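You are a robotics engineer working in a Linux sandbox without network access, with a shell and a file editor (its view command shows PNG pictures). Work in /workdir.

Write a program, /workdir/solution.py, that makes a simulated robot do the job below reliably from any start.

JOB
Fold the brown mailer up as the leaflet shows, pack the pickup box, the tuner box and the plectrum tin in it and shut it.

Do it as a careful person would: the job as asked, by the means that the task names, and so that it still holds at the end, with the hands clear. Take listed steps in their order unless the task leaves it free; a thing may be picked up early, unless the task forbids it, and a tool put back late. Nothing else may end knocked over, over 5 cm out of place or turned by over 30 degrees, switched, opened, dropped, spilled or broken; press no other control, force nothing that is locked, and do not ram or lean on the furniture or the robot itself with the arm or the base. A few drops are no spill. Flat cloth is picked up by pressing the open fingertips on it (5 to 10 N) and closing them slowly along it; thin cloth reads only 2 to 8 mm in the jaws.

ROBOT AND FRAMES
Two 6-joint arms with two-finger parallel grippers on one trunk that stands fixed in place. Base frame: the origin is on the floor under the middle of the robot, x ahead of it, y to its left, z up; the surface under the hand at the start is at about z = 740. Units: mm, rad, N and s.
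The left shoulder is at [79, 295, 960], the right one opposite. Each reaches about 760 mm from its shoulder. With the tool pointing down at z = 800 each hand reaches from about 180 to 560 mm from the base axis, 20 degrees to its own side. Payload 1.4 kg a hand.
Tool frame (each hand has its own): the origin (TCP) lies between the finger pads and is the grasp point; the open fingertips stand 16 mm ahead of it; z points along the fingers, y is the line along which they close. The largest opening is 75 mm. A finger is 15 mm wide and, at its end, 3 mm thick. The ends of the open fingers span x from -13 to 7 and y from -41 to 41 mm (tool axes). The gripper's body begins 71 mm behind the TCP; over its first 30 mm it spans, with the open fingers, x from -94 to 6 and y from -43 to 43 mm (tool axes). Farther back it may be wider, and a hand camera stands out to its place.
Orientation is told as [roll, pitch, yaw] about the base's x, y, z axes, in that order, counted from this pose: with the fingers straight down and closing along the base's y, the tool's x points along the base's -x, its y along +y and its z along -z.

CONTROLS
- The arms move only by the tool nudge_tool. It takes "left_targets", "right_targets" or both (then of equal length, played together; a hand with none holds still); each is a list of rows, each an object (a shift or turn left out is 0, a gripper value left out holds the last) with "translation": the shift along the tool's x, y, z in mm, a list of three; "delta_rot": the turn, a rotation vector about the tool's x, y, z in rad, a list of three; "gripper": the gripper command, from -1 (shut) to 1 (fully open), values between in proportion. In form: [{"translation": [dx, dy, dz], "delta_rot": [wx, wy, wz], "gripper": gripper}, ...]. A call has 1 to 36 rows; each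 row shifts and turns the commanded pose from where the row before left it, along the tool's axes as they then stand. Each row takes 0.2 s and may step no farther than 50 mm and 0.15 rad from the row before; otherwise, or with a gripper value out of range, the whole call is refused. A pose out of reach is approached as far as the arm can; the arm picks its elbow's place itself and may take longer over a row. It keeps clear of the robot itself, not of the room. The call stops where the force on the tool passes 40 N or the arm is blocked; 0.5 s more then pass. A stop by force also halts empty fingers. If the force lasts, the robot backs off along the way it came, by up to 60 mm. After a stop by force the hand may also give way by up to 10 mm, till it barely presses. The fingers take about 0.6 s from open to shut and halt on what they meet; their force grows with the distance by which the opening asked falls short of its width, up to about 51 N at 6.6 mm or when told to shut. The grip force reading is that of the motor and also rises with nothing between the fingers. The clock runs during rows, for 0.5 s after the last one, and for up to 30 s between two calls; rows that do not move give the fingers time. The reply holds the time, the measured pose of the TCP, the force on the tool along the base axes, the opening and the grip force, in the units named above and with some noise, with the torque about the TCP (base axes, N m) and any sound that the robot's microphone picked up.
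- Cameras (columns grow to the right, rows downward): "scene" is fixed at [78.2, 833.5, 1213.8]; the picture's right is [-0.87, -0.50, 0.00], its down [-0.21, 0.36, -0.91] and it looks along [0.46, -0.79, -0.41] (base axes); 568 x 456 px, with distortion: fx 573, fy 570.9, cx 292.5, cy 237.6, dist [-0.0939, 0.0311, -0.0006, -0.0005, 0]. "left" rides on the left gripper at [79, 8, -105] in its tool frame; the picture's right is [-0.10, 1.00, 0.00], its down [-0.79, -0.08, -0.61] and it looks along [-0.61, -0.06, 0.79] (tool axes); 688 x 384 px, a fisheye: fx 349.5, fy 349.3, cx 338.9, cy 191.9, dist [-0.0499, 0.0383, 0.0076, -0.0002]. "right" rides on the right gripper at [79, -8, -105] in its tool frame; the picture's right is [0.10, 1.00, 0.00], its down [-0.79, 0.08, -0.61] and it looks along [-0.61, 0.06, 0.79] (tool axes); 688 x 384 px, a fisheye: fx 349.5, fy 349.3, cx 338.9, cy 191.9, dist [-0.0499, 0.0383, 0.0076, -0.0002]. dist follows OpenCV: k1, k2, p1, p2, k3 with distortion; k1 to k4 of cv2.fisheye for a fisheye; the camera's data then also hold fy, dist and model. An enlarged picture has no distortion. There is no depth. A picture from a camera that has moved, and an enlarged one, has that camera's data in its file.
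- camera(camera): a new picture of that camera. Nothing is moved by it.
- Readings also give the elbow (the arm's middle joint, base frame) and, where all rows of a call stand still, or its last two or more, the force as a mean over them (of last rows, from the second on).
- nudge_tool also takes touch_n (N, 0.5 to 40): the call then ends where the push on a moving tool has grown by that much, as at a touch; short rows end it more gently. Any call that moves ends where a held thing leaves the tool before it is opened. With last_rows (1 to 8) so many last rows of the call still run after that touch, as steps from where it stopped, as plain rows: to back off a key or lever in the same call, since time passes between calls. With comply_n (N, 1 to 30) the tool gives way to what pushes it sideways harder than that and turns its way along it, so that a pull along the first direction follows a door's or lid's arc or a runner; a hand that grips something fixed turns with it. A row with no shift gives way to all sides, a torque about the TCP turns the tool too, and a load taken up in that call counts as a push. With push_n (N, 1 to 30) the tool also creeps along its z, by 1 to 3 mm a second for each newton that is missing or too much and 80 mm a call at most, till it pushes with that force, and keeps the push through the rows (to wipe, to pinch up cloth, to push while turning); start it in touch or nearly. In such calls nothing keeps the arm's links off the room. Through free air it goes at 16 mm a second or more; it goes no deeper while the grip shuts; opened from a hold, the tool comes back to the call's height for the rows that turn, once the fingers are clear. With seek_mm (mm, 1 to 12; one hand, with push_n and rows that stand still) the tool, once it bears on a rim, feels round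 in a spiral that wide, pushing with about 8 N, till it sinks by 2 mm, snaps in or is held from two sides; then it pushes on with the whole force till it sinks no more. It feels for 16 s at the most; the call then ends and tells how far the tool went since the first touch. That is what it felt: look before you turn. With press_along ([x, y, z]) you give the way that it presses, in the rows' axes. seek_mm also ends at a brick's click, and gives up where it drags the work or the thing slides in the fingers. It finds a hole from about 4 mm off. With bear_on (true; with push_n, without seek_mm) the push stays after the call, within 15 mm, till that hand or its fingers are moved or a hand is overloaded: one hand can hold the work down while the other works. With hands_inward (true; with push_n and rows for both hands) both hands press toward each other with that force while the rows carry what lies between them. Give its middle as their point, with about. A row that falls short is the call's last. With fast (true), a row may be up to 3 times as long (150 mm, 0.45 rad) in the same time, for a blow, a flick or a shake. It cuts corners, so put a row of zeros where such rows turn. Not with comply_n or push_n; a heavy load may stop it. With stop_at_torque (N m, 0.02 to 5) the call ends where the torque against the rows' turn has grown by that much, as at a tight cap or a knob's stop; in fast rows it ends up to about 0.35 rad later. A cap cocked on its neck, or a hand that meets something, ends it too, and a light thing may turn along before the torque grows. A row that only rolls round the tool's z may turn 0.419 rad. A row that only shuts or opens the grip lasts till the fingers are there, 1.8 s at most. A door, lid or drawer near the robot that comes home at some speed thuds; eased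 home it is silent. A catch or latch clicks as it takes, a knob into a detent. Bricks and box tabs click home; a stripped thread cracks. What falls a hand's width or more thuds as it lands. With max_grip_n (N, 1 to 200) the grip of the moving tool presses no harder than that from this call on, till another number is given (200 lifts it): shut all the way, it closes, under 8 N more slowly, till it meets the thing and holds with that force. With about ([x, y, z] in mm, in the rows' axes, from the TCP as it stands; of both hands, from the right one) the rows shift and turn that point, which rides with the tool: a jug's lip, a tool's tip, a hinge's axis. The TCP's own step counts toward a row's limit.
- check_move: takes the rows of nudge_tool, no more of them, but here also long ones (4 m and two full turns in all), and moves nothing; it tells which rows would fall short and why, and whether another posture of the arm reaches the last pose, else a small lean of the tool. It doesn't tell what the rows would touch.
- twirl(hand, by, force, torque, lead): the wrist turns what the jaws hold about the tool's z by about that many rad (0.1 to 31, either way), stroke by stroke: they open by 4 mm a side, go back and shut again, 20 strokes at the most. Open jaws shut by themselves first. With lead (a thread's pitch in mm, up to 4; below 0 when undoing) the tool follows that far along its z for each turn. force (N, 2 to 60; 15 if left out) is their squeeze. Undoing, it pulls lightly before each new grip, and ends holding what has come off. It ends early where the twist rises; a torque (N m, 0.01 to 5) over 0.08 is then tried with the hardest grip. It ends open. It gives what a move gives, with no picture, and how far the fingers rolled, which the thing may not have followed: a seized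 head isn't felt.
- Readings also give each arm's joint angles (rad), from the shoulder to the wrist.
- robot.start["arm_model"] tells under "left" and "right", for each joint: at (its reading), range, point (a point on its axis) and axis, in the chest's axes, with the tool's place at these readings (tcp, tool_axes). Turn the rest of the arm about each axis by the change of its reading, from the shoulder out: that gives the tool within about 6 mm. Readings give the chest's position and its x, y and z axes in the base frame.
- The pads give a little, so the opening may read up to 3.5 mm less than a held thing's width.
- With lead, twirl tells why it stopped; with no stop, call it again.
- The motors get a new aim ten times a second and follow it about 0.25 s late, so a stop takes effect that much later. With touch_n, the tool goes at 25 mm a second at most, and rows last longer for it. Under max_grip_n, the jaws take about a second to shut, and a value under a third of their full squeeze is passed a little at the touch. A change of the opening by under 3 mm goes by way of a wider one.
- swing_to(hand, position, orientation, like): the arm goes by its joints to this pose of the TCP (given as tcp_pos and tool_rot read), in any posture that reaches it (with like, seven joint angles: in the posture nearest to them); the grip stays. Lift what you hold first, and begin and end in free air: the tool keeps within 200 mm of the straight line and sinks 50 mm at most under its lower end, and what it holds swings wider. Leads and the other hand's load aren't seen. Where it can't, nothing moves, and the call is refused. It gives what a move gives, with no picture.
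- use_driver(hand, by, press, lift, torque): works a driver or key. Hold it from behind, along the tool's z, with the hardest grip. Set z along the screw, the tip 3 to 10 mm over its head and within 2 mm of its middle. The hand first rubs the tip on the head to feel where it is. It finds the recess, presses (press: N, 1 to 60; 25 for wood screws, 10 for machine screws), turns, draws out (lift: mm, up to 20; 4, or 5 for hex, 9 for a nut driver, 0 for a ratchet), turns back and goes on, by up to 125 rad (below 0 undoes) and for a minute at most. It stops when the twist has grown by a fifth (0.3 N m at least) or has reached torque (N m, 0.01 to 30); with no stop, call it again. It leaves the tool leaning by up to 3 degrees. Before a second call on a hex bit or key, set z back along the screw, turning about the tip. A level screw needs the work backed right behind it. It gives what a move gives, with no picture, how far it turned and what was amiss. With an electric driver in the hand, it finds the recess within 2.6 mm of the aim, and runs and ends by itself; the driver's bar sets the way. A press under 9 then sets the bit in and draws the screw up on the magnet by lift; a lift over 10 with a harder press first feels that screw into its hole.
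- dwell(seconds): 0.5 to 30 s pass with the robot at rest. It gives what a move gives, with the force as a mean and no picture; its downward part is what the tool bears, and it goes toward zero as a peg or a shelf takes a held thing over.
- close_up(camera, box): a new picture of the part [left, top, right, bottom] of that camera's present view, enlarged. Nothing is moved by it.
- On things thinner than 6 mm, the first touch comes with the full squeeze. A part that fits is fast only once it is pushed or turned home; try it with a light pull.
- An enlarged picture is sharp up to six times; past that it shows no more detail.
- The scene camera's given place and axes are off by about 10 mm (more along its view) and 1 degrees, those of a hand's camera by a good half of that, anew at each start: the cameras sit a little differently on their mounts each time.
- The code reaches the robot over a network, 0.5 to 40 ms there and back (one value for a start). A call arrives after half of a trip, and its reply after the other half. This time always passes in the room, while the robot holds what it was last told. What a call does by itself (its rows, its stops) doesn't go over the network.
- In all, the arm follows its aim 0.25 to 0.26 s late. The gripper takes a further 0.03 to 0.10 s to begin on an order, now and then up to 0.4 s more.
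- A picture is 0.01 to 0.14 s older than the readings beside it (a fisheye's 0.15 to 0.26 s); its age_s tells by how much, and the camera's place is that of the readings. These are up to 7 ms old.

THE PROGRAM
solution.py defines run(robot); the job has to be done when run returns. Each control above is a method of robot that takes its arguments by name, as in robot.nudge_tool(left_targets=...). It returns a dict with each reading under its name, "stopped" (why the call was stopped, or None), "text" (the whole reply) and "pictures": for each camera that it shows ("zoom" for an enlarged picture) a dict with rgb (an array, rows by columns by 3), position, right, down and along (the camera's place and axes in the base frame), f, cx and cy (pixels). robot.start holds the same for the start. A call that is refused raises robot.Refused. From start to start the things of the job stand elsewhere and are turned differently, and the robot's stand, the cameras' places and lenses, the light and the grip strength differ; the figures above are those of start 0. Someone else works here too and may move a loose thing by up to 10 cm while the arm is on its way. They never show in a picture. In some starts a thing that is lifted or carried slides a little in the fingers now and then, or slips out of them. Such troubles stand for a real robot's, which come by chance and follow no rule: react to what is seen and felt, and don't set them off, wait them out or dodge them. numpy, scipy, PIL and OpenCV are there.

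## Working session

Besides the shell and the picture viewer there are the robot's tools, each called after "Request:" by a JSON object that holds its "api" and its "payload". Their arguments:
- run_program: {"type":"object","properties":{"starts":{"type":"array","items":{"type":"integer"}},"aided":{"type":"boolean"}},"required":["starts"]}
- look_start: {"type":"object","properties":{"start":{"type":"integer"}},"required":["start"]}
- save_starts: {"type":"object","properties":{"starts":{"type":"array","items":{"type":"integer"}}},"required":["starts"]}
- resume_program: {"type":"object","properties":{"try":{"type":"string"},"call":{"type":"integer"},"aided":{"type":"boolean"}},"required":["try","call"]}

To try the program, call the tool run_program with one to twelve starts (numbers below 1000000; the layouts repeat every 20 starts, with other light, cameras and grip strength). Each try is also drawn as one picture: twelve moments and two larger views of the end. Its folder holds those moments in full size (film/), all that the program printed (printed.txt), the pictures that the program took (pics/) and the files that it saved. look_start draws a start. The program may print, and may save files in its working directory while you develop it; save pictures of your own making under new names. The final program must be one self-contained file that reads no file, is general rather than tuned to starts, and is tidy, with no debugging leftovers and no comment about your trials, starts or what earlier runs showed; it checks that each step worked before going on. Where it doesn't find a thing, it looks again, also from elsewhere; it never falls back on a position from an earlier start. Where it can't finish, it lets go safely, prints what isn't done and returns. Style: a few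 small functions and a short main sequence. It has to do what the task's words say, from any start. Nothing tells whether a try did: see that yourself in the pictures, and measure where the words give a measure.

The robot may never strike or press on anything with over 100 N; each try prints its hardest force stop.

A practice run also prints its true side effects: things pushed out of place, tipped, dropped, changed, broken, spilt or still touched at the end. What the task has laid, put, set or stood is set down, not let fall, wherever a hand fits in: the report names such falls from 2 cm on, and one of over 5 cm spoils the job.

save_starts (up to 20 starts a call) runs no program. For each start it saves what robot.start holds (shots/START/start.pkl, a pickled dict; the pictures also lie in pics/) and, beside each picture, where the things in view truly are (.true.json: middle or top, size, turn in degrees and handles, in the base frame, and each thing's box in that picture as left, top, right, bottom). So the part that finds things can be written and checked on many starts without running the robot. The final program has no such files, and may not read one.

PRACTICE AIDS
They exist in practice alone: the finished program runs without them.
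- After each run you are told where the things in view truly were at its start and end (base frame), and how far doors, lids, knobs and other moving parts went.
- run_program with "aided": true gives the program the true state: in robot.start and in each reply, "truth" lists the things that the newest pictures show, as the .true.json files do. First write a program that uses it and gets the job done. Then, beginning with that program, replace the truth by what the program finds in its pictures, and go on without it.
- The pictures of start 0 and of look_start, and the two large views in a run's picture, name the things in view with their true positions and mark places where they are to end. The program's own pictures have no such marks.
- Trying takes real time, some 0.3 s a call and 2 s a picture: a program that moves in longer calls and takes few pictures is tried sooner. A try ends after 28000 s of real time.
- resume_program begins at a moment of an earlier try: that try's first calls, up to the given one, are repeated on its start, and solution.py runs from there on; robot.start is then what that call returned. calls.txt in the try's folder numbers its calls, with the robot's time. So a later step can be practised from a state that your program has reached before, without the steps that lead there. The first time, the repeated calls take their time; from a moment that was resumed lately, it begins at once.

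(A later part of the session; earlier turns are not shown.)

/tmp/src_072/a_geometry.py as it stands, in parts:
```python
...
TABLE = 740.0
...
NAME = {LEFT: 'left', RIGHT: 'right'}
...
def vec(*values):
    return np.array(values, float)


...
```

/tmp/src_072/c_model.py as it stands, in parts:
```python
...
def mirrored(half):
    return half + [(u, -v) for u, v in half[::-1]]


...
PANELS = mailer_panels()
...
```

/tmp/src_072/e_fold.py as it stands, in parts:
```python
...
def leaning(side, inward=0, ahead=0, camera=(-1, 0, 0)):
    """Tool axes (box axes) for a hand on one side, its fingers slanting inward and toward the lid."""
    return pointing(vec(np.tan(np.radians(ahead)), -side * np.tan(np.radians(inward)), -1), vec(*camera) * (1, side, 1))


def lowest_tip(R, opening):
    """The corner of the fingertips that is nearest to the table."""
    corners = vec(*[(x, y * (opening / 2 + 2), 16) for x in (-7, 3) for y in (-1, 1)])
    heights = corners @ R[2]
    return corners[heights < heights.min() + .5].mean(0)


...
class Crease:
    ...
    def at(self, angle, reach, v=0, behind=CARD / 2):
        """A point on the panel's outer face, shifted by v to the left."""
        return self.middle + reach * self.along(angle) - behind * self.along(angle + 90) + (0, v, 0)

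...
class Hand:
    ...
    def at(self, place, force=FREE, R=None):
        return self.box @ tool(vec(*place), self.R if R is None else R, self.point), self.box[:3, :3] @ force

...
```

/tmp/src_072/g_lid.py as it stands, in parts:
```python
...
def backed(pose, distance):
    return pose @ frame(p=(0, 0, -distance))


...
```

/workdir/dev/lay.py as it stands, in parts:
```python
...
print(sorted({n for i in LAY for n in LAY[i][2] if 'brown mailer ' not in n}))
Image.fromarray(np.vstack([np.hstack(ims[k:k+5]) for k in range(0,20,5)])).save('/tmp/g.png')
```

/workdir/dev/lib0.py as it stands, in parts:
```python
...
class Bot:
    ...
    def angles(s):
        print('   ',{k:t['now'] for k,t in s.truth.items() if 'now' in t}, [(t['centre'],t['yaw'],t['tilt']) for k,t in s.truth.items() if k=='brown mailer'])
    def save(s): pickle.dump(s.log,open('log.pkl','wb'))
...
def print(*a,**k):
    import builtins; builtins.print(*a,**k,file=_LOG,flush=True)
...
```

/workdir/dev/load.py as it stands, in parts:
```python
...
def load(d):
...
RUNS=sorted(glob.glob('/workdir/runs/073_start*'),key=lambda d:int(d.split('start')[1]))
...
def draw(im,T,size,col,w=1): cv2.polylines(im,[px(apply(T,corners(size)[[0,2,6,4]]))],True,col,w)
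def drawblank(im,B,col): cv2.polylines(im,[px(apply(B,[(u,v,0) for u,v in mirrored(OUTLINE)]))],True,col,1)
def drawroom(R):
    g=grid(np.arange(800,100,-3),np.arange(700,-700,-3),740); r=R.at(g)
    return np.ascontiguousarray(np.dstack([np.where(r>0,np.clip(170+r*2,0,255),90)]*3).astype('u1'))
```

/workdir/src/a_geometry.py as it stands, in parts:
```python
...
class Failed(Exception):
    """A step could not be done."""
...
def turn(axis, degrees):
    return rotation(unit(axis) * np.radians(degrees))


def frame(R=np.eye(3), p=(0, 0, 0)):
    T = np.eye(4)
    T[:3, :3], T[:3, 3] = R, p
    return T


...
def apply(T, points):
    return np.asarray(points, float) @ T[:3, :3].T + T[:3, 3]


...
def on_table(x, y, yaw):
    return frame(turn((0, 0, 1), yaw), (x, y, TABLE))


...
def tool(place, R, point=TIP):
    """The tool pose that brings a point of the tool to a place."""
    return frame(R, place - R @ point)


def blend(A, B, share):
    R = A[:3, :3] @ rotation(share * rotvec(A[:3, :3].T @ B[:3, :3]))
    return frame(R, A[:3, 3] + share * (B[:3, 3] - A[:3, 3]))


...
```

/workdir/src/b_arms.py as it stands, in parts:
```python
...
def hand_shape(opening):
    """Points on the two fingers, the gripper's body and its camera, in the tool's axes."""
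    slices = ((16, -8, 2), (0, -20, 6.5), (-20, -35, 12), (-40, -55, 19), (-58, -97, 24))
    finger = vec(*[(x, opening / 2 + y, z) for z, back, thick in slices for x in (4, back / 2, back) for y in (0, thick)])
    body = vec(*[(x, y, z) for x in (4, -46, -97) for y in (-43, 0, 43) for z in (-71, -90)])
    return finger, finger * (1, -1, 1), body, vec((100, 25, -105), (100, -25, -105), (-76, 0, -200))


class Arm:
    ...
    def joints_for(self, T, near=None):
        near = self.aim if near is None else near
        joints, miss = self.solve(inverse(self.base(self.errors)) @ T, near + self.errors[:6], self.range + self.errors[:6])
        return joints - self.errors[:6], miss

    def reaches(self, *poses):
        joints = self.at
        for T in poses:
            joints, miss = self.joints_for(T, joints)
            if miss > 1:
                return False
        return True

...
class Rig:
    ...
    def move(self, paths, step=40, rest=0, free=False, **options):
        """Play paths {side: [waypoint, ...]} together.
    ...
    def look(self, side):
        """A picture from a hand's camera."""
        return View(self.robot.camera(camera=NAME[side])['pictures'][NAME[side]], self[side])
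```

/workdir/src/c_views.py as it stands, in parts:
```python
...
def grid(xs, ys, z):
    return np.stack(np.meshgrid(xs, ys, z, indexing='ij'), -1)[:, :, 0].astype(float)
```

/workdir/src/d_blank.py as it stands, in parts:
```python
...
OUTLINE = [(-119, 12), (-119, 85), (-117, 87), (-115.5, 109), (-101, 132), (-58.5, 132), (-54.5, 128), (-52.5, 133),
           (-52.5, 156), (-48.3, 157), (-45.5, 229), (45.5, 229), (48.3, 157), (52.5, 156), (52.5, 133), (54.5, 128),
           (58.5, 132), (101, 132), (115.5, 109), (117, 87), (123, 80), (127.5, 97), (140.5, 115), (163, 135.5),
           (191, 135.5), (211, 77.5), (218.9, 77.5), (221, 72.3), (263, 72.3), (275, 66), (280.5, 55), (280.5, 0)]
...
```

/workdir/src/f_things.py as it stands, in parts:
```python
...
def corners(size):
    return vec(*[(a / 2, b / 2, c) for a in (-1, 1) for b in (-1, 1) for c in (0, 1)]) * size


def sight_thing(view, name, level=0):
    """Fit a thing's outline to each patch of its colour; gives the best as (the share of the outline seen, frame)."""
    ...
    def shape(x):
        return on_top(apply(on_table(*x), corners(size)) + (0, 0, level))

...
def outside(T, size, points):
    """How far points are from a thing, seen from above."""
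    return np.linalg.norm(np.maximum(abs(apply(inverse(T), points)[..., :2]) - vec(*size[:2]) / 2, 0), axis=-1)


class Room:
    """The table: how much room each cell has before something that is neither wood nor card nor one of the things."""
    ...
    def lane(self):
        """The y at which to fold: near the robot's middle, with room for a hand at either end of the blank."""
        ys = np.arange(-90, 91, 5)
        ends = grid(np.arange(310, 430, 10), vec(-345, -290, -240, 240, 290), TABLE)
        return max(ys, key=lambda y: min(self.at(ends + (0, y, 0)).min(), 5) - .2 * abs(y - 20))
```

```bash
cd /workdir; cat > src/h_handling.py <<'E'


# ---------------------------------------------------------------- moving the things

WORK_X = 382


class Bench:
    """What is known of the table: the room on it, the things' frames, and the mailer's frame and angles."""

    def __init__(self, rig, box):
        self.box, self.angles, self.things = box, dict.fromkeys(PANELS, 0), {}
        views = []
        for x, y, ahead in ((300, 120, -8), (420, 120, 15), (420, 230, 15), (330, 230, 0)):
            rig.move({side: [(frame(leaning(side, 0, ahead), (x, side * y, 965)), 75)] for side in NAME}, rest=1)
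            views += [rig.look(side) for side in NAME]
        for name in THINGS:
            share, T = max((sight_thing(view, name) for view in views), key=lambda sight: sight[0])
            self.things[name] = T if share > .55 else search_thing(rig, name, 0)
        self.room = Room(views, box, self.things)
        self.lane = self.room.lane()

    def crowding(self, name, points):
        """How deep points of a hand would be in what stands around a thing."""
        height = np.clip(2 * (15 - self.room.at(points)), -100, 120)
        for other, T in self.things.items():
            if other != name:
                height = np.maximum(height, 30 - 3 * outside(T, THINGS[other], points))
        if self.angles['back'] > 45:
            height = np.maximum(height, 250 - 10 * outside(self.box @ frame(p=(10, 0, 0)), (140, 270), points))
        return np.clip(height + TABLE - points[:, 2], 0, 40).max()


def search_thing(rig, name, lane):
    """Look for a thing from one place after another."""
    for x, y, ahead in ((330, 240, 0), (420, 250, 15), (300, 240, -10), (330, 330, 0), (430, 330, 20)):
        rig.move({side: [(frame(leaning(side, 5, ahead), (x, lane + side * y, 965)), 75)] for side in NAME}, rest=1)
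        share, T = max((sight_thing(rig.look(side), name) for side in NAME), key=lambda sight: sight[0])
        if share > .55:
            return T
    raise Failed(f'the {name} is not to be seen')


def spun(T, degrees):
    return T @ frame(turn((0, 0, 1), degrees))


class Grasp:
    """A hold on a thing: across its width, or after an odd number of quarter turns its length, with the fingers slanting."""

    def __init__(self, name, side, quarters, askew, slant):
        self.name, self.side, self.quarters, self.askew, self.slant = name, side, quarters, askew, slant
        self.width = THINGS[name][1 - quarters % 2]
        self.opening = min(75, self.width + 22 + abs(askew) / 2)
        self.packs = quarters % 2 == 0 and 10 < slant < 35
        R = leaning(side, 0, slant)
        self.hold = frame(R, (*-(R @ (-5, 0, 10))[:2], 3.5 - (R @ lowest_tip(R, 0))[2]))

    def pose(self, T, askew=0):
        return spun(T, 90 * self.quarters + askew) @ self.hold

    def cost(self, bench, T, askew=0):
        pose = self.pose(T, askew)
        return (bench.crowding(self.name, apply(pose, np.vstack(hand_shape(self.opening)))) + abs(self.slant - 12) / 8 + abs(askew) / 3
                + 3 * pose[0, 0] + 2 * (self.quarters % 2) + 8 * (self.side * (T[1, 3] - bench.box[1, 3]) < 0))

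    def in_reach(self, rig, T, askew=0):
        pose = self.pose(T, askew)
        return rig[self.side].reaches(backed(pose, 90), frame(p=(0, 0, 35)) @ pose, frame(p=(6, 0, 0)) @ pose)


def grasps(rig, bench, name, packing):
    """The holds on a thing that are in reach, best first."""
    T = bench.things[name]
    holds = [Grasp(name, side, quarters, askew, slant) for side in NAME for quarters in range(4) for askew in (0, -18, 18)
             for slant in (0, 12, 22, 32, 42) if THINGS[name][1 - quarters % 2] + abs(askew) < 66]
    holds.sort(key=lambda hold: hold.cost(bench, T, hold.askew) + 14 * (packing and not hold.packs))
    return (hold for hold in holds if hold.in_reach(rig, T, hold.askew))


def keep_out(bench, wing=None):
    """Distance of each cell from where the mailer and the hands will come low over the table."""
    work, outline = on_table(WORK_X, bench.lane, 0), [(u, v, 0) for u, v in mirrored(OUTLINE)]
    zones = [apply(work, corners((length, 2 * v, 0))[[0, 2, 6, 4]] + (u, 0, 0)) for u, length, v in ((-15, 100, 290), (5, 220, 190), (75, 350, 160))]
    if wing:
        zones += [apply(blend(bench.box, flat_station(bench), share), outline) for share in np.linspace(0, 1, 6)]
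        zones += [apply(bench.box, corners((90, 100, 0))[[0, 2, 6, 4]] + (195, wing * 130, 0))]
        zones += [apply(work, corners((190, 458, 0))[[0, 2, 6, 4]] - (40, 0, 0))]
    mask = np.ones(Room.CELLS.shape[:2], 'u1')
    for zone in zones:
        cv2.fillPoly(mask, [np.round((zone - Room.CELLS[0, 0])[:, 1::-1] / 5).astype('i4')], 0)
    return 5 * distance_transform_edt(mask)


def flat_station(bench):
    """Where the blank is laid square to the robot: no nearer to the leaflet than need be."""
    return on_table(np.clip(bench.box[0, 3], 300, 345), bench.lane, 0)


def footprint(name, T):
    size = THINGS[name]
    return apply(T, grid(np.linspace(-.5, .5, 5) * size[0], np.linspace(-.5, .5, 3) * size[1], 0).reshape(-1, 3))


def free_spot(rig, bench, hold, spare):
    """A place out of the way at which a held thing can be put down, and later be taken for packing."""
    name, here = hold.name, bench.things[hold.name]

    def merit(T):
        points = footprint(name, T)
        gaps = [outside(other, THINGS[key], points).min() - 14 for key, other in bench.things.items() if key != name]
        margin = min(bench.room.at(points).min() - 10, bench.room.at(points, spare).min(), *gaps)
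        return min(margin, 20) - np.linalg.norm(T[:2, 3] - here[:2, 3]) / 50 - 3 * abs(T[1, 0])

    spots = [on_table(x, bench.lane + hold.side * v, yaw) for x in range(290, 640, 10) for v in range(180, 400, 10) for yaw in (0, 45, 90, 135)]
    spots = [spun(T, half) for T in sorted(spots, key=merit, reverse=True)[:250] for half in (0, 180)]
    spots.sort(key=lambda T: hold.cost(bench, T) / 2 - merit(T))
    for T in spots:
        if hold.in_reach(rig, T) and any(Grasp(name, hold.side, q, 0, slant).in_reach(rig, T) for q in (0, 2) for slant in (12, 25)):
            return T
    raise Failed(f'there is no room to put the {name} aside')


def pry_side(rig, box):
    """The side whose wing is better within reach."""
    def miss(side):
        pose = box @ tool(vec(190, side * 141, 0), leaning(side, 45))
        return rig[side].joints_for(pose, rig[side].at)[1] + pose[0, 3] / 10
    return min(NAME, key=miss)
E
cat > /tmp/t4.py <<'E'
from load import *
import time
ims=[]; C=pickle.load(open('/tmp/rooms.pkl','rb'))
for d in RUNS:
    D,arms,V=load(d); b=Bench.__new__(Bench); b.things=dict(C[d][0]); b.box=D['box']; b.angles={'back':0}; R=b.room=Room(V,b.box,b.things); b.lane=y=R.lane()
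    im=drawroom(R); wing=pry_side(arms,b.box); spare=keep_out(b,wing); out=[]
    im[R.at(grid(np.arange(800,100,-3),np.arange(700,-700,-3),740),spare)==0]=(255,220,220); drawblank(im,b.box,(200,120,0))
    for n,c in zip(THINGS,((0,0,255),(200,170,0),(255,0,0))):
        draw(im,b.things[n],THINGS[n],c,1); t0=time.time(); m=R.at(footprint(n,b.things[n]),spare).min()
        f=lambda g:f'q{g.quarters}a{g.askew}s{g.slant}c{g.cost(b,b.things[n],g.askew):.0f}'+('' if g.side==(1 if n[1]=='i' else -1) else 'X')
        g=next(grasps(arms,b,n,True),None); s=f'{n[:3]} m{m:.0f} '+(f(g) if g else 'NONE')
        if m<5 or not g.packs:
            g=next(grasps(arms,b,n,False)); s+=' stage '+f(g); T=b.things[n]=free_spot(arms,b,g,spare); draw(im,T,THINGS[n],c,2); s+=f' ->m{R.at(footprint(n,T),spare).min():.0f},r{R.at(footprint(n,T)).min():.0f},c{g.cost(b,T):.0f}'
        out.append(s+f' {time.time()-t0:.0f}s')
    b.box=on_table(382,y,0); b.angles['back']=85
    print(d[-7:],wing,' | '.join(out),'|| pack',*[(lambda g:f(g)+'!'*(not g.packs))(next(grasps(arms,b,n,True))) for n in THINGS])
    cv2.putText(im,f'{d[-7:]} y={y}',(5,220),0,.6,(255,255,255),1); ims.append(im)
Image.fromarray(np.vstack([np.hstack(ims[k:k+4]) for k in range(0,12,4)])).save('/tmp/g.png')
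E
dev/py /tmp/t4.py
```

```text
_start0 -1 pic m5 q0a0s22c1 0s | tun m0 q2a0s12c2 stage q3a0s12c0 ->m10,r25,c-1 1s | ple m0 q0a0s12c-3 stage q0a0s12c-3 ->m0,r16,c-3 1s || pack q0a0s22c6X q2a18s12c49 q0a0s12c-3
_start1 -1 pic m0 q0a0s12c-2 stage q0a0s12c-2 ->m20,r39,c-3 1s | tun m0 q2a0s12c-0 stage q3a0s12c-1 ->m25,r30,c2 1s | ple m0 q0a-18s12c8 stage q3a0s12c-0 ->m43,r30,c2 1s || pack q0a0s12c5X q0a0s12c-3 q0a0s12c-3
_start2 1 pic m74 q0a0s22c-0 0s | tun m0 q0a0s22c15 stage q0a0s22c15 ->m11,r21,c-1 1s | ple m5 q2a18s32c11 0s || pack q0a0s22c34X q0a-18s22c40 q2a18s32c11
_start3 -1 pic m0 q0a0s12c-3 stage q0a0s12c-3 ->m20,r57,c-3 1s | tun m0 q0a0s12c-2 stage q0a0s12c-2 ->m25,r35,c-3 1s | ple m0 q0a0s12c14 stage q0a0s12c14 ->m25,r80,c-3 1s || pack q0a0s12c5X q0a0s12c-3 q0a0s12c-3
_start5 1 pic m0 q0a0s22c0 stage q0a0s22c0 ->m10,r20,c-2 1s | tun m0 q2a0s12c-0 stage q2a0s12c-0 ->m25,r54,c-3 1s | ple m5 q0a0s12c-1 0s || pack q0a0s22c8X q2a0s12c1 q0a0s12c-1
_start7 1 pic m0 q0a0s32c1 stage q0a0s32c1 ->m30,r70,c-0 1s | tun m35 q2a18s12c8 0s | ple m39 q3a0s32c2 stage q3a0s32c2 ->m25,r34,c4 3s || pack q0a0s22c6X q2a18s12c9 q0a0s12c-3
_start9 -1 pic m0 q0a0s12c-3 stage q0a0s12c-3 ->m20,r70,c-3 2s | tun m55 q0a0s22c4 0s | ple m0 q0a0s12c12 stage q3a0s12c1 ->m25,r30,c2 2s || pack q0a0s12c5X q0a0s22c-2 q0a0s12c-3
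start11 1 pic m34 q0a0s12c-3 0s | tun m0 q2a-18s22c23 stage q3a0s12c21 ->m25,r34,c2 2s | ple m15 q0a18s12c16 0s || pack q0a0s12c22X q0a0s12c14 q0a18s12c16
start12 -1 pic m0 q0a0s12c-1 stage q0a0s12c-1 ->m20,r46,c-3 2s | tun m10 q0a0s12c-3 0s | ple m70 q0a-18s12c3 0s || pack q0a0s12c18X q0a0s12c2 q0a-18s12c3
start13 -1 pic m0 q0a0s12c-3 stage q0a0s12c-3 ->m15,r32,c-2 2s | tun m0 q0a0s12c-2 stage q0a0s12c-2 ->m25,r30,c-3 2s | ple m7 q0a0s12c-2 0s || pack q2a18s0c16X! q0a0s12c-2 q0a0s12c-2
start14 1 pic m0 q0a0s12c-3 stage q0a0s12c-3 ->m20,r75,c-3 1s | tun m30 q0a0s12c-0 0s | ple m80 q0a-18s32c11 0s || pack q0a0s12c22X q0a0s12c12 q0a-18s32c11
start17 -1 pic m0 q0a0s12c-1 stage q0a0s12c-1 ->m20,r50,c-3 2s | tun m25 q0a0s12c-3 0s | ple m0 q3a0s12c-1 stage q3a0s12c-1 ->m25,r32,c2 2s || pack q0a0s12c5X q0a0s12c-3 q0a0s12c-3
```

View /tmp/g.png

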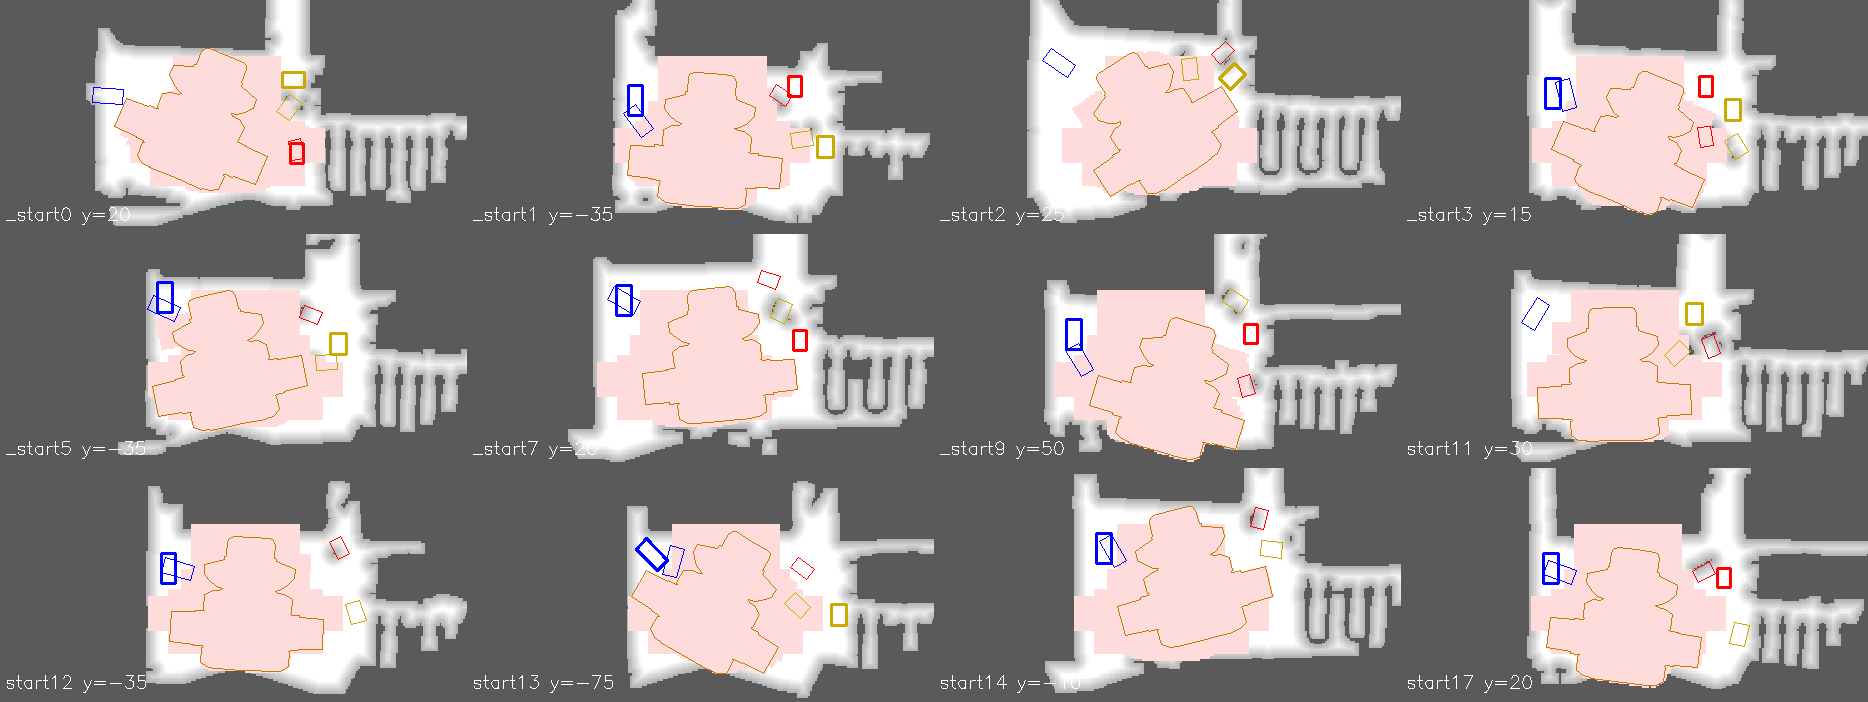

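```bash
cd /workdir; wc -l src/*.py dev/*.py; cat dev/mk.sh
```

```text
   103 src/a_geometry.py
   209 src/b_arms.py
    37 src/c_model.py
    74 src/c_views.py
   153 src/d_blank.py
   281 src/e_fold.py
    86 src/f_things.py
   118 src/g_lid.py
   129 src/h_handling.py
    68 dev/clear.py
   104 dev/devlib.py
    13 dev/e1.py
    17 dev/e10.py
    16 dev/e11.py
    19 dev/e12.py
    17 dev/e13.py
    17 dev/e14.py
     6 dev/e15.py
    22 dev/e16.py
    10 dev/e17.py
     3 dev/e18.py
    19 dev/e19.py
    29 dev/e2.py
    13 dev/e20.py
    15 dev/e21.py
     8 dev/e22.py
    11 dev/e23.py
    13 dev/e24.py
     8 dev/e25.py
     7 dev/e26.py
    23 dev/e3.py
    22 dev/e4.py
    11 dev/e5.py
    13 dev/e6.py
    15 dev/e7.py
    14 dev/e8.py
    21 dev/e9.py
    34 dev/fake.py
    43 dev/kin.py
    26 dev/lay.py
   104 dev/lib0.py
    20 dev/load.py
    15 dev/off.py
    47 dev/rec.py
    13 dev/sheet.py
    19 dev/t1.py
    16 dev/t2.py
    30 dev/t3.py
    11 dev/t4.py
    29 dev/t5.py
    81 dev/vis.py
  2232 total
#!/bin/bash
cd /workdir; cat src/[a-y]_*.py dev/devlib.py dev/$1.py > solution.py; python3 -m py_compile solution.py
```

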